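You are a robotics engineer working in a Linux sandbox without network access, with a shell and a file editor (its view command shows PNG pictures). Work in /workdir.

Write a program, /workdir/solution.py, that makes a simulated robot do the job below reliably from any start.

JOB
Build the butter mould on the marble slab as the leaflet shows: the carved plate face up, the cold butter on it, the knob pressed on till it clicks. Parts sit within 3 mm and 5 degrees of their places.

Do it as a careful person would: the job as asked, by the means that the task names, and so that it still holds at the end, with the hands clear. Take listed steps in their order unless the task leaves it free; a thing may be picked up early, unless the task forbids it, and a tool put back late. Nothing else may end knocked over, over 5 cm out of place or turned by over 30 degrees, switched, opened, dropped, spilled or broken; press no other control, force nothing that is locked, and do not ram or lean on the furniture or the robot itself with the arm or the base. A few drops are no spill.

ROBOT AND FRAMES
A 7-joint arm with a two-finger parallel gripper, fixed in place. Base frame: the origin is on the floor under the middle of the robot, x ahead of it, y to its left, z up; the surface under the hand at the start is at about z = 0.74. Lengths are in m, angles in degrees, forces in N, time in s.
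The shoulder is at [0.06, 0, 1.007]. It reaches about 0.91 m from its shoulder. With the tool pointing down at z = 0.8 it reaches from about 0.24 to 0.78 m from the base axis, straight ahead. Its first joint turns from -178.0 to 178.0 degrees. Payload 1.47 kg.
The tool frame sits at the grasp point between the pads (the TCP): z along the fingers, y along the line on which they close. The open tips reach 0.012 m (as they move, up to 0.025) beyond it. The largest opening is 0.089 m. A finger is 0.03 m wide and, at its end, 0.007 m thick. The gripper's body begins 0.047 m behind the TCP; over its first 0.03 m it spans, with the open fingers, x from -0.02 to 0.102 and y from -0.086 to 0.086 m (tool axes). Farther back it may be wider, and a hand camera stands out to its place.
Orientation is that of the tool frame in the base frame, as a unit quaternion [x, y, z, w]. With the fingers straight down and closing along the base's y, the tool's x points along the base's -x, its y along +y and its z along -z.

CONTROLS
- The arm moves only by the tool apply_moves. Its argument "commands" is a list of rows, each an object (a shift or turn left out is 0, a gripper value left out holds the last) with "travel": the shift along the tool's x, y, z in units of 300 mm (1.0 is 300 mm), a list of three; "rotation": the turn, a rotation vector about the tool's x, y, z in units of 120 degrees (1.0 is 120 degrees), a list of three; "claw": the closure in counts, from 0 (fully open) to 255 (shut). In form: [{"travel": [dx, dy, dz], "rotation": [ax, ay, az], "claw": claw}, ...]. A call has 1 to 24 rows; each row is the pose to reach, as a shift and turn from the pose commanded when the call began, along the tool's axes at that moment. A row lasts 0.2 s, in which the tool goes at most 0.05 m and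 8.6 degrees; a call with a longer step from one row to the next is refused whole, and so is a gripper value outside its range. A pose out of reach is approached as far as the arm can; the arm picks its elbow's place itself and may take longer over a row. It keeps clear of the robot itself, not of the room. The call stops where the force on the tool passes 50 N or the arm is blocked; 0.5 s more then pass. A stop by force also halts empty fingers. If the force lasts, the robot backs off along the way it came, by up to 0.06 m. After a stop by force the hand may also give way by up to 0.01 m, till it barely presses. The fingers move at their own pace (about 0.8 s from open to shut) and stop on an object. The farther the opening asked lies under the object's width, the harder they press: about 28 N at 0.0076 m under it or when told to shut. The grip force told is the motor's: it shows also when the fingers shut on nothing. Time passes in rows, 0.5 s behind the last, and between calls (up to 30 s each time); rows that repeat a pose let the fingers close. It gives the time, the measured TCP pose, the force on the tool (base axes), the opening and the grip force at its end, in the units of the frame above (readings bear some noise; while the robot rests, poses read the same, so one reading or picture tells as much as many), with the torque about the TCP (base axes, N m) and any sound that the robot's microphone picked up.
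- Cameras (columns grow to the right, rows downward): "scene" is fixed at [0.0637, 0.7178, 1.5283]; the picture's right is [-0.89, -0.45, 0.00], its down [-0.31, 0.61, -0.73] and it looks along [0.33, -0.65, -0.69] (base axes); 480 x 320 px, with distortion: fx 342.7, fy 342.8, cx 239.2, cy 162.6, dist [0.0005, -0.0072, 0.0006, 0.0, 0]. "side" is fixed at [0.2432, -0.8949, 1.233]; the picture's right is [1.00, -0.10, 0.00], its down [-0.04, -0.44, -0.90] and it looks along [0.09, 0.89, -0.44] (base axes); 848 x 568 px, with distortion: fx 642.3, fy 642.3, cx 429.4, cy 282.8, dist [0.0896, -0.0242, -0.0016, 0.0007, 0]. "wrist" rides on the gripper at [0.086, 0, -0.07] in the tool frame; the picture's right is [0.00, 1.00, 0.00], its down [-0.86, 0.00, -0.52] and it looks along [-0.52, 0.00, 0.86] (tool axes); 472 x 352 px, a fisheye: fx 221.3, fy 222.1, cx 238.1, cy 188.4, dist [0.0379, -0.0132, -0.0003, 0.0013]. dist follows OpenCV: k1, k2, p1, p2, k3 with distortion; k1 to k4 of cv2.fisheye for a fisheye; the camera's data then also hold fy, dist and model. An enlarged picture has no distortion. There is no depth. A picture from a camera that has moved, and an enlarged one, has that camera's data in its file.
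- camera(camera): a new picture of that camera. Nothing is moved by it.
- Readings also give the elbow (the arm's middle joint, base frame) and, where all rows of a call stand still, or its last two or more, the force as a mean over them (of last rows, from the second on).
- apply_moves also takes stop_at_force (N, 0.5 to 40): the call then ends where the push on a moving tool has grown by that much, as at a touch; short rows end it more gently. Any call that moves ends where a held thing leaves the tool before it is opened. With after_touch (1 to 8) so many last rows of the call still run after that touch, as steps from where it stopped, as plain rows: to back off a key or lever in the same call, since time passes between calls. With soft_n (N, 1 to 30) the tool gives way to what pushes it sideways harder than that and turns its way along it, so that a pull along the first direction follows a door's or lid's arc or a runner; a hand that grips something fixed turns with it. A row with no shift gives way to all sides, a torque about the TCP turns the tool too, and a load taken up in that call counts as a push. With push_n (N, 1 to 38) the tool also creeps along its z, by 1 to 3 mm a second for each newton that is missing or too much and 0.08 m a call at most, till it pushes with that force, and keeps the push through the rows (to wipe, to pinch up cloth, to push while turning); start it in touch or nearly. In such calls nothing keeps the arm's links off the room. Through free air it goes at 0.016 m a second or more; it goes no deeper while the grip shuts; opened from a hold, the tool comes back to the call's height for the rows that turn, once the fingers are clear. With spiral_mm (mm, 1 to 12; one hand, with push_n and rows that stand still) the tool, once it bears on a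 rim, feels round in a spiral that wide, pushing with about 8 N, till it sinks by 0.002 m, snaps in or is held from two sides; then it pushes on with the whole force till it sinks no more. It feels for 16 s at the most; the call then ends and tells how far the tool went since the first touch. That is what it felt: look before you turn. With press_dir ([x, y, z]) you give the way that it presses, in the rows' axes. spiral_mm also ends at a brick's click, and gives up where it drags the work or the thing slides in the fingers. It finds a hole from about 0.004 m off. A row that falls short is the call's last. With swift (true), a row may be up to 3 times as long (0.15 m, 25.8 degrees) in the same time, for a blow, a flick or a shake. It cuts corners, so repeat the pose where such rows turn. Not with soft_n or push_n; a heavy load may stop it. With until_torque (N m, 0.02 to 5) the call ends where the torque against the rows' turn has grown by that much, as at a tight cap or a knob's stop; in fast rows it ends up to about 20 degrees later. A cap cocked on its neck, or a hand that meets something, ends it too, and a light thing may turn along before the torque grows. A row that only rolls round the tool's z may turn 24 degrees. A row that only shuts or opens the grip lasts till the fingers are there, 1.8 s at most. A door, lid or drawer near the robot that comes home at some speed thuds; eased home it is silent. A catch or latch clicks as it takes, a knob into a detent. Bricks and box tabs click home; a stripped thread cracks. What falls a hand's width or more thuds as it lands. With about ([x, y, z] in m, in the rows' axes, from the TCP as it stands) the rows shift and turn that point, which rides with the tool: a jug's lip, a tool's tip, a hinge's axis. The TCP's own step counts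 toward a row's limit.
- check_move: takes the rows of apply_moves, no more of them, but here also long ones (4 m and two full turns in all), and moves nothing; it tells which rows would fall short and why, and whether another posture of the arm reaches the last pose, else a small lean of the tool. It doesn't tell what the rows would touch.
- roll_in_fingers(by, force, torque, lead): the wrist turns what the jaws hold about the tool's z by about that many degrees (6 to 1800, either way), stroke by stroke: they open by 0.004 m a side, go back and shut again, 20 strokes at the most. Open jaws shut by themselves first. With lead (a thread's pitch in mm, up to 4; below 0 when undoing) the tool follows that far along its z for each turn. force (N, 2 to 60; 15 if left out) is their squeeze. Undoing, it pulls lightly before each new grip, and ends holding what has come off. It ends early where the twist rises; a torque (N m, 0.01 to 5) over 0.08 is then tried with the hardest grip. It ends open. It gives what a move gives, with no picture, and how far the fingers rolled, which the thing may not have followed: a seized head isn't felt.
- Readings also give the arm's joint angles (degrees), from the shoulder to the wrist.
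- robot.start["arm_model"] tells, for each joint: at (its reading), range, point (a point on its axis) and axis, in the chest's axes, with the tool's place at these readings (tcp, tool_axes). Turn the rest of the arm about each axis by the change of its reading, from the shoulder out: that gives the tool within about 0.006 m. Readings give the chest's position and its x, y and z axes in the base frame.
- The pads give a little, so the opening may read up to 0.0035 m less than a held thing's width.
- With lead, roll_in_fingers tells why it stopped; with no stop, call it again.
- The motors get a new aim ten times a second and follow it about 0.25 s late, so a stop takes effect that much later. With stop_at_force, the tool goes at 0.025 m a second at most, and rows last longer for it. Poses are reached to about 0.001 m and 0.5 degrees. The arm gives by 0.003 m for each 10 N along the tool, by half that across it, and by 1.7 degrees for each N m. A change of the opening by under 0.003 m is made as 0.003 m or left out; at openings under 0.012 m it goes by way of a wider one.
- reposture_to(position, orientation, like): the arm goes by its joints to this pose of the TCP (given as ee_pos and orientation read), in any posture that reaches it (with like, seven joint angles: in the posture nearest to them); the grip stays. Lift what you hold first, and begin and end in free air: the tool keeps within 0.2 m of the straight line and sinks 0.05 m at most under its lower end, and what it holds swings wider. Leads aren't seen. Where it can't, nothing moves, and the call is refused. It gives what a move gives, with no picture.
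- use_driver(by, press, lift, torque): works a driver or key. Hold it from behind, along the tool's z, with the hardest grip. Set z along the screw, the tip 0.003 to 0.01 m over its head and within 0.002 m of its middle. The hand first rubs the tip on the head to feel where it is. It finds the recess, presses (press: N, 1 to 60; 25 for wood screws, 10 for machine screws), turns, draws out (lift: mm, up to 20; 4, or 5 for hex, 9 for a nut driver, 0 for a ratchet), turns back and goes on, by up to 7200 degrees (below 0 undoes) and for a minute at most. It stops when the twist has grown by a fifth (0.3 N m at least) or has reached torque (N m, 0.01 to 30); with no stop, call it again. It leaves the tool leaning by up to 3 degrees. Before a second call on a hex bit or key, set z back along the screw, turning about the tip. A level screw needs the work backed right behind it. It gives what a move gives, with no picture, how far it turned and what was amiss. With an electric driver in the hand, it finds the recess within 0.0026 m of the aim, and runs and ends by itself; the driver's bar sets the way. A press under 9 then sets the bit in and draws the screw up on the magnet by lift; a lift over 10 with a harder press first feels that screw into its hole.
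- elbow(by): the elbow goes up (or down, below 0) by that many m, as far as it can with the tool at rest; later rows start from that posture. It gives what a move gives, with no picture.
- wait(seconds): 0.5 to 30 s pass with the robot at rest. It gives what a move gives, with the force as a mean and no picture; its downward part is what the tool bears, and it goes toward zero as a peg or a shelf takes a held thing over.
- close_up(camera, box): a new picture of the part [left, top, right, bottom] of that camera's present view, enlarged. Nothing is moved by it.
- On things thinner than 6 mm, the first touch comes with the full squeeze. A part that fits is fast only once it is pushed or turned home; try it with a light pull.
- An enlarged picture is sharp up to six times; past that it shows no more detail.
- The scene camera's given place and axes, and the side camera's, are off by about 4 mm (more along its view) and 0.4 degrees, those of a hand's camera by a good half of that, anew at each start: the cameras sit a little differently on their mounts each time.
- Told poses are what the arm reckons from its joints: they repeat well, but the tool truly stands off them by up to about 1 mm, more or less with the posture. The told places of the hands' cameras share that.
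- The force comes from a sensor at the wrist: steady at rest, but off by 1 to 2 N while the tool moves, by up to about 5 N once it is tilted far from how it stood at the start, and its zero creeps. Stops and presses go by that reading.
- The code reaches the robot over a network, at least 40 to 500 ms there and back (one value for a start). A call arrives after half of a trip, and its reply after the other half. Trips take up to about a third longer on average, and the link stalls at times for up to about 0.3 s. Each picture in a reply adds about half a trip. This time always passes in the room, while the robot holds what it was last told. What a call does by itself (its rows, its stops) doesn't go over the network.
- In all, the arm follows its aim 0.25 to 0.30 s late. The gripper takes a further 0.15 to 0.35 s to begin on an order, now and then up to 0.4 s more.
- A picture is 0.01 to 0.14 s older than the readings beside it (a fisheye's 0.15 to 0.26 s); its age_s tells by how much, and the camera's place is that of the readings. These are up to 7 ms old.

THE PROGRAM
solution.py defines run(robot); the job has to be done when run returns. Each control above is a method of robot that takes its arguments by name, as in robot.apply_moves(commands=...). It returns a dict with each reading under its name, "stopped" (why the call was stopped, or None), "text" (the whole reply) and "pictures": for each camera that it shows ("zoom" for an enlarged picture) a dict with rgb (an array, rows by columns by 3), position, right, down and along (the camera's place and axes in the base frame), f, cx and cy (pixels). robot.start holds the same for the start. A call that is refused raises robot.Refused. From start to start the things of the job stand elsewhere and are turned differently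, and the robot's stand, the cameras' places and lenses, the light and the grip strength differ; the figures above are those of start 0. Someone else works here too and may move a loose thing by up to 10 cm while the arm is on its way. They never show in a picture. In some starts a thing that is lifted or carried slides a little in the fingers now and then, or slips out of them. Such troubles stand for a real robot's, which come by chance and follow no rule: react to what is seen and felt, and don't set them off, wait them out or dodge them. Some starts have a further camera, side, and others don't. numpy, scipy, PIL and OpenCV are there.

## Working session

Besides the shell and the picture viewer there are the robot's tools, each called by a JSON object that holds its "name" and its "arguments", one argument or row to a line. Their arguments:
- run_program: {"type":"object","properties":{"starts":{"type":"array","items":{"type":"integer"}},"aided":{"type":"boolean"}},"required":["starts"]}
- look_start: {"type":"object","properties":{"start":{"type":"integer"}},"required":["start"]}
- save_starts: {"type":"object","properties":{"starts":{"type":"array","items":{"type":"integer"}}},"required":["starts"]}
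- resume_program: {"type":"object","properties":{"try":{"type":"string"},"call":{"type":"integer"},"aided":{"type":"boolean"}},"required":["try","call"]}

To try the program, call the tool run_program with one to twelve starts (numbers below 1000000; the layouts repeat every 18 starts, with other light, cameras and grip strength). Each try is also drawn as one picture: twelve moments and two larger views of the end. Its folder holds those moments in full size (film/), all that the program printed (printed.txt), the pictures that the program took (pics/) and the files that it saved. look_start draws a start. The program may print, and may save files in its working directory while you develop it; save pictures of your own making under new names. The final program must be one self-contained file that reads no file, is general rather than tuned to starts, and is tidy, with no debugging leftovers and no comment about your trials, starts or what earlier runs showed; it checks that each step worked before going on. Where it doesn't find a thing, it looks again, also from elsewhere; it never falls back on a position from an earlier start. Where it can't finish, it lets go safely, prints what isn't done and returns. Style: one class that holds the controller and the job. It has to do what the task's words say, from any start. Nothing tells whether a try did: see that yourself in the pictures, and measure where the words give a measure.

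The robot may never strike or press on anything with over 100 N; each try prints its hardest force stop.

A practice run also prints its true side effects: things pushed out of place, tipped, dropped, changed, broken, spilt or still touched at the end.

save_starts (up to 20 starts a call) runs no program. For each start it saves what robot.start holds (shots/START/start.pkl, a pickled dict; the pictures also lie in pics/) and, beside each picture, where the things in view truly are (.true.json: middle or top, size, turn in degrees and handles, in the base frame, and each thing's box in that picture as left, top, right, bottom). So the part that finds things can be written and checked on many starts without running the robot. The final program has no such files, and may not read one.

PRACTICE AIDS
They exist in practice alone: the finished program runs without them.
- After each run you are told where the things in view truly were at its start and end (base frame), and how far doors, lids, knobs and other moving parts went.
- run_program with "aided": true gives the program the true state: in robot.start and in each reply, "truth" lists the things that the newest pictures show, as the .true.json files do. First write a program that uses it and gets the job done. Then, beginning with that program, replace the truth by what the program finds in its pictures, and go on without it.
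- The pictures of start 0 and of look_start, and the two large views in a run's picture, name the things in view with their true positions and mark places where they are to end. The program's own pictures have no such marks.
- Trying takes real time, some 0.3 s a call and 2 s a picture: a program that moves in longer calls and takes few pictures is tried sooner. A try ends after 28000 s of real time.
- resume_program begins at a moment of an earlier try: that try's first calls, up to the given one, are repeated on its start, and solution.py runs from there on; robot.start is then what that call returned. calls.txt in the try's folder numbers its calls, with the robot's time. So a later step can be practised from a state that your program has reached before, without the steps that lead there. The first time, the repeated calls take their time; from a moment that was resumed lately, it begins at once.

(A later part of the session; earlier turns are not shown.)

{"name": "run_program", "arguments": {
  "starts": [132,133,134,135,136,137,138,139,140,141,142,143],
  "aided": true
}}

```text
start 132: the program ran to its end; ended at 1112 s after 579 calls; force stops 0; side effects: none; picture: runs/041_start132/film.png
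truly, at the start (base frame, m): marble slab middle [0.514, -0.004, 0.761], turned 90.0 degrees; grooved side middle [0.547, 0.339, 0.773], turned 180.0 degrees; end board middle [0.475, 0.24, 0.773], turned -111.0 degrees; brass staple middle [0.344, -0.207, 0.752], turned 105.0 degrees; grooved side middle [0.342, 0.189, 0.773], turned 103.0 degrees; end board middle [0.467, 0.186, 0.773], turned -93.0 degrees; brass staple middle [0.637, -0.312, 0.752], turned 113.0 degrees; carved plate middle [0.525, -0.253, 0.746], turned -178.0 degrees; cold butter middle [0.35, -0.38, 0.766], turned 173.0 degrees; pressing block middle [0.36, -0.048, 0.756], turned -131.0 degrees; wooden knob middle [0.66, -0.141, 0.757], turned -30.0 degrees; butter tile middle [0.403, -0.369, 0.743], turned -103.0 degrees; staple rest middle [0.51, -0.41, 0.751], turned -90.0 degrees
truly, at the end (base frame, m): marble slab middle [0.514, -0.004, 0.761], turned 90.0 degrees; grooved side middle [0.55, -0.004, 0.797], turned -90.0 degrees; end board middle [0.514, -0.064, 0.797], turned -90.0 degrees; brass staple middle [0.514, 0.073, 0.826], turned -90.0 degrees; grooved side middle [0.479, -0.005, 0.797], turned 90.0 degrees; end board middle [0.513, 0.054, 0.797], turned -90.0 degrees; brass staple middle [0.515, -0.083, 0.826], turned -90.0 degrees; carved plate middle [0.515, -0.004, 0.77], turned -89.0 degrees; cold butter middle [0.516, -0.005, 0.797], turned -89.0 degrees; pressing block middle [0.515, -0.006, 0.834], turned -90.0 degrees; wooden knob middle [0.515, -0.006, 0.859], turned 0.0 degrees; leaflet middle [0.825, -0.074, 0.873], turned -95.0 degrees
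Looking again: the staple slipped out of the fingers.
Looking again: the staple slipped out of the fingers.
Looking again: the way to the staple is not free.
Looking again: row 1 steps farther than a row can; nothing moved.
Looking again: the way to the staple is not free.
Looking again: the block is not where it was.
The butter mould is built.

start 133: the program ran to its end; ended at 737 s after 413 calls; force stops 0; side effects: none; picture: runs/041_start133/film.png
truly, at the start (base frame, m): marble slab middle [0.434, 0.1, 0.761], turned -20.0 degrees; grooved side middle [0.321, 0.317, 0.773], turned -57.0 degrees; end board middle [0.505, 0.412, 0.773], turned -101.0 degrees; brass staple middle [0.514, -0.279, 0.756], turned -147.0 degrees; grooved side middle [0.447, 0.363, 0.773], turned -90.0 degrees; end board middle [0.529, 0.313, 0.773], turned -60.0 degrees; brass staple middle [0.269, -0.189, 0.752], turned 27.0 degrees; carved plate middle [0.394, -0.125, 0.746], turned -104.0 degrees; cold butter middle [0.305, -0.349, 0.766], turned 68.0 degrees; pressing block middle [0.626, -0.223, 0.756], turned 67.0 degrees; wooden knob middle [0.606, -0.075, 0.757], turned 177.0 degrees; leaflet middle [0.751, 0.227, 0.873], turned -86.0 degrees
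truly, at the end (base frame, m): marble slab middle [0.434, 0.1, 0.761], turned -20.0 degrees; grooved side middle [0.447, 0.133, 0.797], turned -21.0 degrees; end board middle [0.491, 0.08, 0.797], turned 160.0 degrees; brass staple middle [0.362, 0.127, 0.826], turned -21.0 degrees; grooved side middle [0.423, 0.067, 0.797], turned 159.0 degrees; end board middle [0.379, 0.121, 0.797], turned -20.0 degrees; brass staple middle [0.508, 0.073, 0.826], turned 159.0 degrees; carved plate middle [0.435, 0.1, 0.77], turned -21.0 degrees; cold butter middle [0.435, 0.101, 0.797], turned 160.0 degrees; pressing block middle [0.435, 0.101, 0.834], turned 159.0 degrees; wooden knob middle [0.435, 0.101, 0.859], turned -173.0 degrees; butter tile middle [0.359, -0.282, 0.743], turned -94.0 degrees; leaflet middle [0.751, 0.227, 0.873], turned -86.0 degrees; staple rest middle [0.465, -0.296, 0.751], turned -105.0 degrees
Looking again: the staple is not where it was.
The butter mould is built.

start 134: the program ran to its end; ended at 658 s after 362 calls; force stops 0; side effects: none; picture: runs/041_start134/film.png
truly, at the start (base frame, m): marble slab middle [0.472, 0.066, 0.761], turned -169.0 degrees; grooved side middle [0.392, 0.374, 0.773], turned -107.0 degrees; end board middle [0.6, 0.348, 0.773], turned -88.0 degrees; brass staple middle [0.51, -0.214, 0.752], turned -149.0 degrees; grooved side middle [0.466, 0.295, 0.773], turned -91.0 degrees; end board middle [0.523, 0.2, 0.773], turned -89.0 degrees; brass staple middle [0.545, -0.084, 0.752], turned -127.0 degrees; carved plate middle [0.61, -0.321, 0.746], turned -95.0 degrees; cold butter middle [0.305, -0.169, 0.761], turned -90.0 degrees; pressing block middle [0.429, -0.102, 0.756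], turned 8.0 degrees; wooden knob middle [0.422, -0.505, 0.757], turned 174.0 degrees
truly, at the end (base frame, m): marble slab middle [0.472, 0.066, 0.761], turned -169.0 degrees; grooved side middle [0.479, 0.032, 0.797], turned -169.0 degrees; end board middle [0.414, 0.055, 0.797], turned -169.0 degrees; brass staple middle [0.396, 0.052, 0.826], turned -170.0 degrees; grooved side middle [0.466, 0.101, 0.797], turned 11.0 degrees; end board middle [0.531, 0.079, 0.797], turned -169.0 degrees; brass staple middle [0.549, 0.082, 0.826], turned -170.0 degrees; carved plate middle [0.472, 0.067, 0.77], turned 10.0 degrees; cold butter middle [0.472, 0.066, 0.797], turned 11.0 degrees; pressing block middle [0.472, 0.067, 0.834], turned 11.0 degrees; wooden knob middle [0.472, 0.067, 0.859], turned -115.0 degrees; leaflet middle [0.807, -0.071, 0.873], turned -91.0 degrees
Looking again: the butter is not where it was.
Looking again: the side slipped out of the fingers.
The butter mould is built.

start 135: the program ran to its end; ended at 488 s after 306 calls; force stops 0; side effects: none; picture: runs/041_start135/film.png
truly, at the start (base frame, m): marble slab middle [0.381, 0.091, 0.761], turned -84.0 degrees; grooved side middle [0.48, 0.465, 0.773], turned 77.0 degrees; end board middle [0.568, 0.427, 0.773], turned -68.0 degrees; brass staple middle [0.698, -0.274, 0.752], turned 136.0 degrees; grooved side middle [0.658, 0.367, 0.773], turned 89.0 degrees; end board middle [0.514, 0.295, 0.773], turned -86.0 degrees; brass staple middle [0.43, -0.38, 0.752], turned -47.0 degrees; carved plate middle [0.603, -0.066, 0.746], turned -165.0 degrees; cold butter middle [0.315, -0.285, 0.765], turned -175.0 degrees; pressing block middle [0.537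, 0.185, 0.756], turned -114.0 degrees; wooden knob middle [0.403, -0.175, 0.757], turned -177.0 degrees
truly, at the end (base frame, m): marble slab middle [0.381, 0.091, 0.761], turned -84.0 degrees; grooved side middle [0.416, 0.095, 0.797], turned -84.0 degrees; end board middle [0.374, 0.15, 0.797], turned -84.0 degrees; brass staple middle [0.388, 0.013, 0.826], turned 96.0 degrees; grooved side middle [0.346, 0.087, 0.797], turned 96.0 degrees; end board middle [0.386, 0.032, 0.797], turned -84.0 degrees; brass staple middle [0.373, 0.168, 0.826], turned 96.0 degrees; carved plate middle [0.38, 0.091, 0.77], turned -84.0 degrees; cold butter middle [0.381, 0.091, 0.797], turned -84.0 degrees; pressing block middle [0.381, 0.092, 0.834], turned -84.0 degrees; wooden knob middle [0.381, 0.092, 0.859], turned -142.0 degrees; staple rest middle [0.51, -0.26, 0.751], turned -90.0 degrees; butter tile middle [0.389, -0.3, 0.743], turned -89.0 degrees
The butter mould is built.

start 136: the program ran to its end; ended at 602 s after 330 calls; force stops 0; side effects: none; picture: runs/041_start136/film.png
truly, at the start (base frame, m): marble slab middle [0.591, -0.147, 0.761], turned -84.0 degrees; grooved side middle [0.419, 0.275, 0.773], turned 116.0 degrees; end board middle [0.718, 0.221, 0.773], turned -100.0 degrees; brass staple middle [0.666, -0.362, 0.752], turned -13.0 degrees; grooved side middle [0.515, 0.219, 0.773], turned -99.0 degrees; end board middle [0.585, 0.179, 0.773], turned -103.0 degrees; brass staple middle [0.556, -0.534, 0.752], turned 10.0 degrees; carved plate middle [0.375, -0.282, 0.746], turned -84.0 degrees; cold butter middle [0.421, -0.127, 0.761], turned 121.0 degrees; pressing block middle [0.357, -0.492, 0.756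], turned -91.0 degrees; wooden knob middle [0.401, 0.034, 0.757], turned 165.0 degrees; butter tile middle [0.44, -0.42, 0.743], turned -90.0 degrees; staple rest middle [0.56, -0.41, 0.751], turned -90.0 degrees
truly, at the end (base frame, m): marble slab middle [0.591, -0.147, 0.761], turned -84.0 degrees; grooved side middle [0.556, -0.151, 0.797], turned 96.0 degrees; end board middle [0.584, -0.088, 0.797], turned -84.0 degrees; brass staple middle [0.6, -0.225, 0.826], turned -84.0 degrees; grooved side middle [0.626, -0.144, 0.797], turned -84.0 degrees; end board middle [0.598, -0.206, 0.797], turned -84.0 degrees; brass staple middle [0.582, -0.07, 0.826], turned 96.0 degrees; carved plate middle [0.591, -0.147, 0.77], turned -83.0 degrees; cold butter middle [0.592, -0.146, 0.797], turned 97.0 degrees; pressing block middle [0.591, -0.148, 0.834], turned -84.0 degrees; wooden knob middle [0.591, -0.148, 0.859], turned 141.0 degrees; staple rest middle [0.56, -0.41, 0.751], turned -90.0 degrees; butter tile middle [0.44, -0.42, 0.743], turned -90.0 degrees; leaflet middle [0.861, -0.035, 0.873], turned -95.0 degrees
Looking again: the block is not where it was.
The butter mould is built.

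start 137: the program ran to its end; ended at 602 s after 301 calls; force stops 0; side effects: none; picture: runs/041_start137/film.png
truly, at the start (base frame, m): marble slab middle [0.535, -0.033, 0.761], turned 85.0 degrees; grooved side middle [0.404, 0.099, 0.773], turned -85.0 degrees; end board middle [0.512, 0.239, 0.773], turned -60.0 degrees; brass staple middle [0.303, -0.38, 0.752], turned 121.0 degrees; grooved side middle [0.444, 0.367, 0.773], turned -143.0 degrees; end board middle [0.586, 0.177, 0.773], turned -104.0 degrees; brass staple middle [0.334, -0.112, 0.752], turned 57.0 degrees; carved plate middle [0.347, -0.261, 0.746], turned 70.0 degrees; cold butter middle [0.487, -0.533, 0.761], turned 14.0 degrees; pressing block middle [0.514, -0.263, 0.756], turned -61.0 degrees; wooden knob middle [0.621, -0.22, 0.757], turned -105.0 degrees; leaflet middle [0.811, -0.022, 0.873], turned -85.0 degrees
truly, at the end (base frame, m): marble slab middle [0.535, -0.033, 0.761], turned 85.0 degrees; grooved side middle [0.57, -0.036, 0.797], turned -95.0 degrees; end board middle [0.529, -0.091, 0.797], turned -94.0 degrees; brass staple middle [0.527, -0.111, 0.826], turned 86.0 degrees; grooved side middle [0.5, -0.03, 0.797], turned 85.0 degrees; end board middle [0.539, 0.026, 0.797], turned -94.0 degrees; brass staple middle [0.541, 0.045, 0.826], turned 86.0 degrees; carved plate middle [0.535, -0.033, 0.77], turned 85.0 degrees; cold butter middle [0.536, -0.033, 0.797], turned 86.0 degrees; pressing block middle [0.535, -0.033, 0.834], turned -95.0 degrees; wooden knob middle [0.535, -0.033, 0.859], turned -80.0 degrees; leaflet middle [0.811, -0.022, 0.873], turned -85.0 degrees; staple rest middle [0.51, -0.41, 0.751], turned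 -90.0 degrees; butter tile middle [0.39, -0.42, 0.743], turned -90.0 degrees
The butter mould is built.

start 138: the program ran to its end; ended at 635 s after 386 calls; force stops 0; side effects: none; picture: runs/041_start138/film.png
truly, at the start (base frame, m): marble slab middle [0.409, 0.113, 0.761], turned -120.0 degrees; grooved side middle [0.328, 0.4, 0.773], turned -127.0 degrees; end board middle [0.539, 0.435, 0.773], turned -56.0 degrees; brass staple middle [0.627, -0.151, 0.752], turned -66.0 degrees; grooved side middle [0.415, 0.38, 0.773], turned -90.0 degrees; end board middle [0.575, 0.341, 0.773], turned -63.0 degrees; brass staple middle [0.7, -0.246, 0.752], turned -8.0 degrees; carved plate middle [0.307, -0.126, 0.746], turned -144.0 degrees; cold butter middle [0.27, -0.331, 0.764], turned -63.0 degrees; pressing block middle [0.437, -0.13, 0.756], turned -110.0 degrees; wooden knob middle [0.543, -0.133, 0.757], turned -57.0 degrees; leaflet middle [0.737, 0.109, 0.873], turned -89.0 degrees
truly, at the end (base frame, m): marble slab middle [0.409, 0.113, 0.761], turned -120.0 degrees; grooved side middle [0.379, 0.131, 0.797], turned 60.0 degrees; end board middle [0.379, 0.062, 0.797], turned -120.0 degrees; brass staple middle [0.448, 0.182, 0.826], turned 60.0 degrees; grooved side middle [0.44, 0.096, 0.797], turned -120.0 degrees; end board middle [0.438, 0.166, 0.797], turned -120.0 degrees; brass staple middle [0.371, 0.046, 0.826], turned 60.0 degrees; carved plate middle [0.409, 0.114, 0.77], turned -120.0 degrees; cold butter middle [0.41, 0.112, 0.797], turned 60.0 degrees; pressing block middle [0.409, 0.113, 0.834], turned -120.0 degrees; wooden knob middle [0.409, 0.113, 0.859], turned -27.0 degrees; leaflet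 middle [0.737, 0.109, 0.873], turned -89.0 degrees; staple rest middle [0.46, -0.26, 0.751], turned -90.0 degrees; butter tile middle [0.34, -0.27, 0.743], turned -90.0 degrees
Looking again: the staple is not where it was.
Looking again: the staple is not where it was.
The butter mould is built.

start 139: the program ran to its end; ended at 506 s after 329 calls; force stops 0; side effects: none; picture: runs/041_start139/film.png
truly, at the start (base frame, m): marble slab middle [0.544, 0.106, 0.761], turned -166.0 degrees; grooved side middle [0.55, 0.393, 0.773], turned -52.0 degrees; end board middle [0.653, 0.308, 0.773], turned -127.0 degrees; brass staple middle [0.591, -0.065, 0.752], turned 110.0 degrees; grooved side middle [0.43, 0.325, 0.773], turned -68.0 degrees; end board middle [0.683, 0.253, 0.773], turned -84.0 degrees; brass staple middle [0.632, -0.259, 0.752], turned 1.0 degrees; carved plate middle [0.437, -0.126, 0.746], turned 168.0 degrees; cold butter middle [0.447, -0.282, 0.767], turned -12.0 degrees; pressing block middle [0.701, -0.198, 0.756], turned 86.0 degrees; wooden knob middle [0.582, -0.169, 0.757], turned -141.0 degrees
truly, at the end (base frame, m): marble slab middle [0.544, 0.106, 0.761], turned -166.0 degrees; grooved side middle [0.536, 0.14, 0.797], turned 14.0 degrees; end board middle [0.487, 0.092, 0.797], turned -166.0 degrees; brass staple middle [0.62, 0.125, 0.826], turned -166.0 degrees; grooved side middle [0.553, 0.072, 0.797], turned -166.0 degrees; end board middle [0.602, 0.121, 0.797], turned -166.0 degrees; brass staple middle [0.469, 0.087, 0.826], turned 14.0 degrees; carved plate middle [0.544, 0.106, 0.77], turned -166.0 degrees; cold butter middle [0.544, 0.106, 0.797], turned 14.0 degrees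; pressing block middle [0.544, 0.106, 0.834], turned -166.0 degrees; wooden knob middle [0.544, 0.106, 0.859], turned -96.0 degrees; butter tile middle [0.492, -0.271, 0.743], turned -87.0 degrees; leaflet middle [0.913, 0.052, 0.873], turned -89.0 degrees
The butter mould is built.

start 140: the program ran to its end; ended at 539 s after 337 calls; force stops 0; side effects: none; picture: runs/041_start140/film.png
truly, at the start (base frame, m): marble slab middle [0.43, 0.0, 0.761], turned -90.0 degrees; grooved side middle [0.415, 0.326, 0.773], turned -93.0 degrees; end board middle [0.564, 0.285, 0.773], turned -122.0 degrees; brass staple middle [0.295, -0.158, 0.752], turned 96.0 degrees; grooved side middle [0.281, 0.081, 0.773], turned 111.0 degrees; end board middle [0.497, 0.212, 0.773], turned -90.0 degrees; brass staple middle [0.571, -0.1, 0.752], turned 4.0 degrees; carved plate middle [0.521, -0.22, 0.746], turned -64.0 degrees; cold butter middle [0.291, -0.382, 0.767], turned -108.0 degrees; pressing block middle [0.668, -0.344, 0.756], turned -88.0 degrees; wooden knob middle [0.558, 0.097, 0.757], turned 57.0 degrees; staple rest middle [0.46, -0.36, 0.751], turned -90.0 degrees; butter tile middle [0.343, -0.361, 0.743], turned -118.0 degrees; leaflet middle [0.723, 0.029, 0.873], turned -90.0 degrees
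truly, at the end (base frame, m): marble slab middle [0.43, 0.0, 0.761], turned -90.0 degrees; grooved side middle [0.465, 0.0, 0.797], turned -90.0 degrees; end board middle [0.429, -0.06, 0.797], turned -90.0 degrees; brass staple middle [0.43, -0.078, 0.826], turned -90.0 degrees; grooved side middle [0.395, 0.0, 0.797], turned 90.0 degrees; end board middle [0.43, 0.059, 0.797], turned -90.0 degrees; brass staple middle [0.429, 0.078, 0.826], turned 90.0 degrees; carved plate middle [0.43, 0.0, 0.77], turned -90.0 degrees; cold butter middle [0.431, 0.001, 0.797], turned -90.0 degrees; pressing block middle [0.43, 0.0, 0.834], turned -90.0 degrees; wooden knob middle [0.43, 0.0, 0.859], turned 57.0 degrees; leaflet middle [0.723, 0.029, 0.873], turned -90.0 degrees
Looking again: the plate is not where it was.
The butter mould is built.

start 141: the program ran to its end; ended at 520 s after 337 calls; force stops 0; side effects: none; picture: runs/041_start141/film.png
truly, at the start (base frame, m): marble slab middle [0.525, 0.043, 0.761], turned 76.0 degrees; grooved side middle [0.434, 0.31, 0.773], turned 60.0 degrees; end board middle [0.648, 0.274, 0.773], turned -122.0 degrees; brass staple middle [0.302, -0.243, 0.752], turned 150.0 degrees; grooved side middle [0.323, 0.291, 0.773], turned 101.0 degrees; end board middle [0.625, 0.219, 0.773], turned -93.0 degrees; brass staple middle [0.646, -0.243, 0.752], turned 172.0 degrees; carved plate middle [0.323, -0.108, 0.746], turned -79.0 degrees; cold butter middle [0.396, -0.327, 0.766], turned -116.0 degrees; pressing block middle [0.4, -0.17, 0.756], turned -89.0 degrees; wooden knob middle [0.34, 0.014, 0.757], turned 45.0 degrees; staple rest middle [0.51, -0.36, 0.751], turned -90.0 degrees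; butter tile middle [0.364, -0.391, 0.743], turned -109.0 degrees
truly, at the end (base frame, m): marble slab middle [0.525, 0.043, 0.761], turned 76.0 degrees; grooved side middle [0.559, 0.034, 0.797], turned -104.0 degrees; end board middle [0.51, -0.015, 0.797], turned -105.0 degrees; brass staple middle [0.544, 0.119, 0.826], turned -104.0 degrees; grooved side middle [0.491, 0.052, 0.797], turned 76.0 degrees; end board middle [0.539, 0.1, 0.797], turned -104.0 degrees; brass staple middle [0.505, -0.033, 0.826], turned -105.0 degrees; carved plate middle [0.525, 0.043, 0.77], turned -104.0 degrees; cold butter middle [0.527, 0.043, 0.797], turned -104.0 degrees; pressing block middle [0.526, 0.044, 0.834], turned -104.0 degrees; wooden knob middle [0.526, 0.044, 0.859], turned 61.0 degrees; leaflet middle [0.808, -0.08, 0.873], turned -94.0 degrees
The butter mould is built.

start 142: the program ran to its end; ended at 658 s after 339 calls; force stops 0; side effects: none; picture: runs/041_start142/film.png
truly, at the start (base frame, m): marble slab middle [0.52, 0.062, 0.761], turned -167.0 degrees; grooved side middle [0.402, 0.35, 0.773], turned -169.0 degrees; end board middle [0.603, 0.435, 0.773], turned -124.0 degrees; brass staple middle [0.318, -0.004, 0.752], turned -56.0 degrees; grooved side middle [0.341, 0.158, 0.773], turned -87.0 degrees; end board middle [0.563, 0.335, 0.773], turned -100.0 degrees; brass staple middle [0.617, -0.36, 0.752], turned 136.0 degrees; carved plate middle [0.353, -0.147, 0.746], turned -33.0 degrees; cold butter middle [0.368, -0.306, 0.766], turned -135.0 degrees; pressing block middle [0.461, -0.14, 0.756], turned -97.0 degrees; wooden knob middle [0.598, -0.087, 0.757], turned -7.0 degrees
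truly, at the end (base frame, m): marble slab middle [0.52, 0.062, 0.761], turned -167.0 degrees; grooved side middle [0.528, 0.028, 0.797], turned -167.0 degrees; end board middle [0.462, 0.049, 0.797], turned -168.0 degrees; brass staple middle [0.444, 0.046, 0.826], turned 13.0 degrees; grooved side middle [0.513, 0.097, 0.797], turned 13.0 degrees; end board middle [0.578, 0.076, 0.797], turned -168.0 degrees; brass staple middle [0.596, 0.079, 0.826], turned -167.0 degrees; carved plate middle [0.52, 0.062, 0.77], turned 13.0 degrees; cold butter middle [0.52, 0.062, 0.797], turned -167.0 degrees; pressing block middle [0.521, 0.062, 0.834], turned 12.0 degrees; wooden knob middle [0.522, 0.062, 0.859], turned 5.0 degrees; leaflet middle [0.82, 0.059, 0.873], turned -78.0 degrees; staple rest middle [0.51, -0.26, 0.751], turned -90.0 degrees
Looking again: the end slipped out of the fingers.
The butter mould is built.

start 143: the program ran to its end; ended at 615 s after 345 calls; force stops 0; side effects: none; picture: runs/041_start143/film.png
truly, at the start (base frame, m): marble slab middle [0.426, 0.035, 0.761], turned -8.0 degrees; grooved side middle [0.339, 0.285, 0.773], turned -103.0 degrees; end board middle [0.435, 0.368, 0.773], turned -108.0 degrees; brass staple middle [0.499, -0.444, 0.752], turned -126.0 degrees; grooved side middle [0.716, 0.259, 0.773], turned 125.0 degrees; end board middle [0.54, 0.239, 0.773], turned -100.0 degrees; brass staple middle [0.583, -0.455, 0.752], turned 11.0 degrees; carved plate middle [0.388, -0.164, 0.746], turned 137.0 degrees; cold butter middle [0.344, -0.422, 0.767], turned 149.0 degrees; pressing block middle [0.58, -0.171, 0.756], turned -76.0 degrees; wooden knob middle [0.483, -0.136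, 0.757], turned 126.0 degrees; butter tile middle [0.388, -0.406, 0.743], turned -80.0 degrees; staple rest middle [0.51, -0.36, 0.751], turned -90.0 degrees
truly, at the end (base frame, m): marble slab middle [0.426, 0.035, 0.761], turned -8.0 degrees; grooved side middle [0.421, 0.0, 0.797], turned 172.0 degrees; end board middle [0.485, 0.026, 0.797], turned 172.0 degrees; brass staple middle [0.35, 0.047, 0.826], turned -8.0 degrees; grooved side middle [0.431, 0.07, 0.797], turned -8.0 degrees; end board middle [0.368, 0.044, 0.797], turned 172.0 degrees; brass staple middle [0.504, 0.025, 0.826], turned -8.0 degrees; carved plate middle [0.426, 0.035, 0.77], turned 172.0 degrees; cold butter middle [0.426, 0.034, 0.797], turned 172.0 degrees; pressing block middle [0.427, 0.036, 0.834], turned -8.0 degrees; wooden knob middle [0.427, 0.036, 0.859], turned 148.0 degrees
The butter mould is built.
```

```bash
cd /workdir && ls && cat runs/041_start132/log.txt | tail -120
```

```text
base.py
build.py
calls.py
colours.pkl
data.py
e1.py
e10.py
e11.py
e12.py
e13.py
e14.py
e15.py
e16.py
e17.py
e18.py
e19.py
e2.py
e3.py
e4.py
e5.py
e6.py
e7.py
e8.py
e9.py
ed.py
exp1.py
exp2.py
exp3.py
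exp4.py
exp5.py
exp6.py
exp_head.py
inj1.py
knobs.pkl
meas.py
mk6.py
o0.txt
o1.txt
o2.txt
off.py
old
pics
runs
shots
solution.py
src
src_e11
st.py
staples.pkl
start0
t1.py
t10.py
t11.py
t2.py
t20.py
t21.py
t22.py
t23.py
t24.py
t25.py
t26.py
t27.py
t28.py
t29.py
t3.py
t30.py
t31.py
t32.py
t33.py
t3a.out
t3b.out
t4.py
t40.py
t41.py
t42.py
t43.py
t44.py
t45.py
t46.py
t47.py
t48.py
t49.py
t5.py
t50.py
t51.py
t52.py
t53.py
t54.py
t55.py
t56.py
t57.py
t58.py
t59.py
t6.py
t60.py
t61.py
t62.py
t63.py
t64.py
t65.py
t7.py
t8.out
t8.py
t9.py
tap.py
truth.pkl
v
 397   review block 340 0.844 0.332
 397   review knob 136 0.815 0.316
 397   review staple 434 0.854 0.265
 397 MOVE staple 7.58 [-6.83 0.00 32.33 0.00 150.00 0.00] 0.032 [0.00 0.00 1.00] [550.00 -245.10]
 400 elbow [-175.4, -73.9, 92.3, 88.8, 84.2, 121.9, -161.5] None
 400 INTERRUPTED the way to the staple is not free
 404 elbow [-123.0, -11.2, 92.2, 117.6, 12.4, 62.5, -138.6] None
 407 elbow [-174.7, -24.7, 139.0, 92.7, 17.2, 69.0, -51.3] None
 410 elbow [-173.4, -31.1, 122.8, 92.0, 27.1, 71.8, 22.6] None
 413 elbow [-140.8, -4.2, 100.1, 117.8, 4.8, 61.3, 125.2] None
 414   review rest 512 0.842 0.289
 414   review block 423 0.834 0.316
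 414   review knob 162 0.787 0.308
 414   review staple 404 0.845 0.259
 414 MOVE staple 8.37 [-7.93 0.00 32.58 155.88 0.00 90.00] 0.032 [0.00 0.00 1.00] [550.00 -245.10]
 417 elbow [-175.5, -45.7, 118.7, 99.2, 66.5, 84.8, 42.0] None
 418 refit staple 0.929 [0.13 0.38 -0.03 1.46 -0.01 -0.01]
 420 refit staple 0.913 [0.08 -0.35 -0.09 -0.29 -0.02 -0.02]
 424 grip 14 18.7
 425 held 0.774 [0.73 0.54 0.22 -0.01 -0.10 0.10]
 428 elbow [-171.9, -49.1, 161.7, 89.4, -41.1, 76.5, 135.1] None
 430 held 0.863 [0.18 -0.26 -0.07 0.01 0.02 -0.08]
 432 stopped stopped in row 4: the force on the tool changed by [0.554, -0.2373, 0.7767] [0.3, 0.2, 0.2]
 432 put down [0.25 -0.01 4.16 0.22 -0.13 0.14] [0.3, 0.2, 0.2]
 435 refit staple 0.934 [-1.40 -0.30 -0.04 -0.00 0.01 -0.28]
 435 PLAN staple 0.131 [-0.00 -0.00 37.12 0.00 180.00 0.00] 0.032 0 0
 439 elbow [-173.9, -28.2, 143.5, 107.4, 21.2, 51.3, -100.2] None
 440 refit staple 0.927 [-0.69 -0.29 -0.13 0.00 0.02 0.13]
 442 refit staple 0.929 [0.29 0.01 -0.15 0.00 0.03 0.01]
 446 grip 14 9.3
 447 held 0.833 [0.05 -0.29 0.13 0.00 -0.12 0.09]
 450 elbow [-116.0, -14.1, 103.0, 125.4, 17.2, 52.2, -23.7] None
 452 held 0.886 [0.06 0.05 -0.32 -0.00 -0.09 -0.08]
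 452 mould 0.835 [-0.03 0.22 -0.92 0.02 0.06 -0.04]
 455 lowered 7 0.296 6.63 [0.2, 0.9, -0.4]
 459 mould 0.825 [0.41 0.05 -0.05 -0.01 0.08 0.10]
 459 inspect staple 0.856 [0.68 0.31 0.40 0.02 -0.48 -0.17]
 459 BUILT staple 0.703 0.4 False
 459 PLAN block 0.101 [-0.00 -0.00 36.62 0.00 180.00 0.00] 0.068 0 0
 461 elbow [-156.7, 15.3, 168.8, 130.9, -3.5, 64.4, -72.0] None
 462   review block 133 0.851 0.383
 462   review knob 59 0.732 0.477
 466 elbow [-161.3, 22.4, 149.9, 159.5, -16.6, 41.4, 134.4] None
 467 refit block 0.946 [-0.05 -0.29 -0.24 0.01 -0.05 0.18]
 469 refit block 0.277 [-1.96 2.59 -0.01 -0.00 0.00 1.99]
 469 INTERRUPTED the block is not where it was
 473 elbow [-167.4, 49.4, 152.7, 153.9, -21.3, 73.2, 144.4] None
 476 elbow [-160.3, 25.6, 146.6, 139.3, -15.3, 63.2, 50.2] None
 479 elbow [-165.6, 21.7, 165.8, 139.6, -6.2, 61.7, -31.4] None
 482 elbow [-162.6, 44.9, 166.7, 154.8, -9.9, 69.5, -114.3] None
 483   review rest 256 0.802 0.375
 483   review knob 103 0.817 0.356
 485 elbow [-134.9, 13.3, 142.8, 127.9, -8.9, 63.2, -121.6] None
 488 elbow [-139.3, -6.8, 142.1, 110.1, 4.7, 64.6, -43.6] None
 491 elbow [-139.7, -7.9, 132.0, 110.2, 6.5, 64.5, 35.0] None
 494 elbow [-143.9, 13.9, 140.3, 127.9, -10.1, 63.3, 137.3] None
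 495   member plate 0 0 0 0.626 -0.2
 495   member butter 260 0.93 0.936 0.698 0.107
 495   member side 524 0.863 0.873 0.349 -0.134
 495   member side 537 0.916 0.924 0.514 -0.143
 495   member end 212 0.88 0.924 0.475 0.0381
 495   member end 205 0.711 0.931 0.68 0.285
 495   member staple 436 0.848 0.878 0.145 0.0277
 495   member staple 436 0.88 0.892 0.662 0.152
 495 locate block 0.22/-107 0.83/266 0.34/-35 0.83/266 0.83/266 0.83/266 0.65/111 0.45/29 0.83/266 0.45/31 0.00/-inf
 497 elbow [-167.5, 43.6, 162.2, 165.7, -14.7, 57.2, 140.5] None
 500 elbow [-170.6, 27.6, 167.1, 156.5, -7.5, 50.8, 45.6] None
 503 elbow [-133.4, 33.9, 140.8, 155.4, -25.5, 54.9, -18.9] None
 506 elbow [-154.4, 43.7, 161.9, 165.6, -14.5, 57.4, -116.9] None
 507 located block 0.957 578 [333.48 9.69 751.81] [-0.00 0.01 1.00]
 507 PLAN block 0.0731 [0.00 0.00 36.62 180.00 0.00 0.00] 0.068 0 0
 510 elbow [-150.2, 31.3, 148.5, 165.2, -23.1, 44.2, -32.3] None
 511 refit block 0.934 [0.04 0.68 -0.18 -0.01 0.04 -0.00]
 513 refit block 0.91 [0.21 -0.02 -0.44 0.00 0.00 0.04]
 517 grip 50 11.2
 518 held 0.904 [0.11 0.41 0.30 -0.01 0.08 0.12]
 521 elbow [-120.1, -5.1, 118.7, 127.0, 5.5, 50.7, -94.6] None
 523 held 0.886 [-0.69 0.16 -0.33 -0.01 0.35 -0.01]
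 523 mould 0.892 [0.22 0.21 -0.16 -0.07 -0.01 0.20]
 526 lowered -1 0.674 -0.405 [0.5, 0.3, 1.2]
 530 mould 0.855 [0.24 0.05 -0.53 -0.03 -0.07 -0.15]
 530 inspect block 0.911 [-0.11 -0.57 0.26 0.02 0.41 0.28]
 530 BUILT block 0.822 0.262 False
 530 PLAN knob 0.451 [0.00 -0.00 29.75 46.59 -173.87 -0.00] 0.052 0 300
 532 elbow [-141.3, -17.1, 139.0, 98.3, 12.4, 69.1, -87.7] None
 533   review knob 33 0.708 0.4
 537 elbow [-169.0, -39.8, 148.3, 87.9, 23.3, 58.9, 123.1] None
 538 refit knob 0.858 [0.91 -0.11 -0.02 0.00 0.00 -0.00]
 540 refit knob 0.853 [-0.20 -0.15 -0.09 -0.00 0.00 -0.00]
 544 grip 33.2 6.2
 545 held 0.853 [0.59 -0.85 -1.25 -0.17 0.07 -0.00]
 548 elbow [-118.6, -1.3, 117.5, 126.5, 1.8, 52.5, 117.6] None
 550 held 0.849 [-0.51 0.35 0.62 0.04 0.31 -0.00]
 550 mould 0.858 [-0.54 -0.31 0.49 -0.02 -0.01 0.01]
 553 stopped stopped in row 5: the force on the tool changed by [0.5139, -0.0061, 0.8728] [0.2, 0.6, 0.4]
 553 lowered -2.5 0.286 0.922 [0.2, 0.6, 0.4]
 557 mould 0.826 [-0.13 -0.34 -0.24 -0.04 -0.00 -0.10]
 557 inspect knob 0.816 [0.12 0.10 0.76 -0.04 -0.00 0.00]
 560 elbow [-119.2, -1.1, 118.3, 125.2, 1.1, 54.3, 118.2] None
 562 stopped stopped in row 5: the force on the tool changed by [0.5144, -0.0064, 0.9014] [-0.1, 0.8, 0.8]
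 563 pressed 21 True
 563 pushed
 567 mould 0.797 [0.11 0.05 0.13 0.07 0.01 0.20]
 567 inspect knob 0.814 [-0.70 0.46 0.10 -0.02 -0.09 -0.00]
 567 BUILT knob 0.7 0.105 True
 569 elbow [-135.1, 15.9, 132.3, 127.5, -13.0, 63.9, 139.6] None
 572 elbow [-134.0, -9.7, 125.3, 109.6, 8.9, 65.2, 33.3] None
 575 elbow [-133.4, -7.5, 135.6, 110.1, 5.9, 64.5, -44.5] None
 578 elbow [-129.9, 14.2, 138.3, 127.6, -10.7, 63.6, -120.2] None
 579   member plate 0 0 0 0.626 -0.2
 579   member butter 0 0 0 0.783 -0.112
 579   member side 429 0.818 0.831 0.21 -0.163
 579   member side 427 0.861 0.895 0.348 0.0771
 579   member end 137 0.885 0.927 0.71 0.182
 579   member end 133 0.804 0.838 0.333 1.29
 579   member staple 323 0.86 0.88 0.0913 0.043
 579   member staple 320 0.892 0.907 0.469 0.419
 579   member block 361 0.883 0.914 0.991 -0.11
 579   member knob 223 0.828 0.88 0.582 0.0727
cpu 91
```

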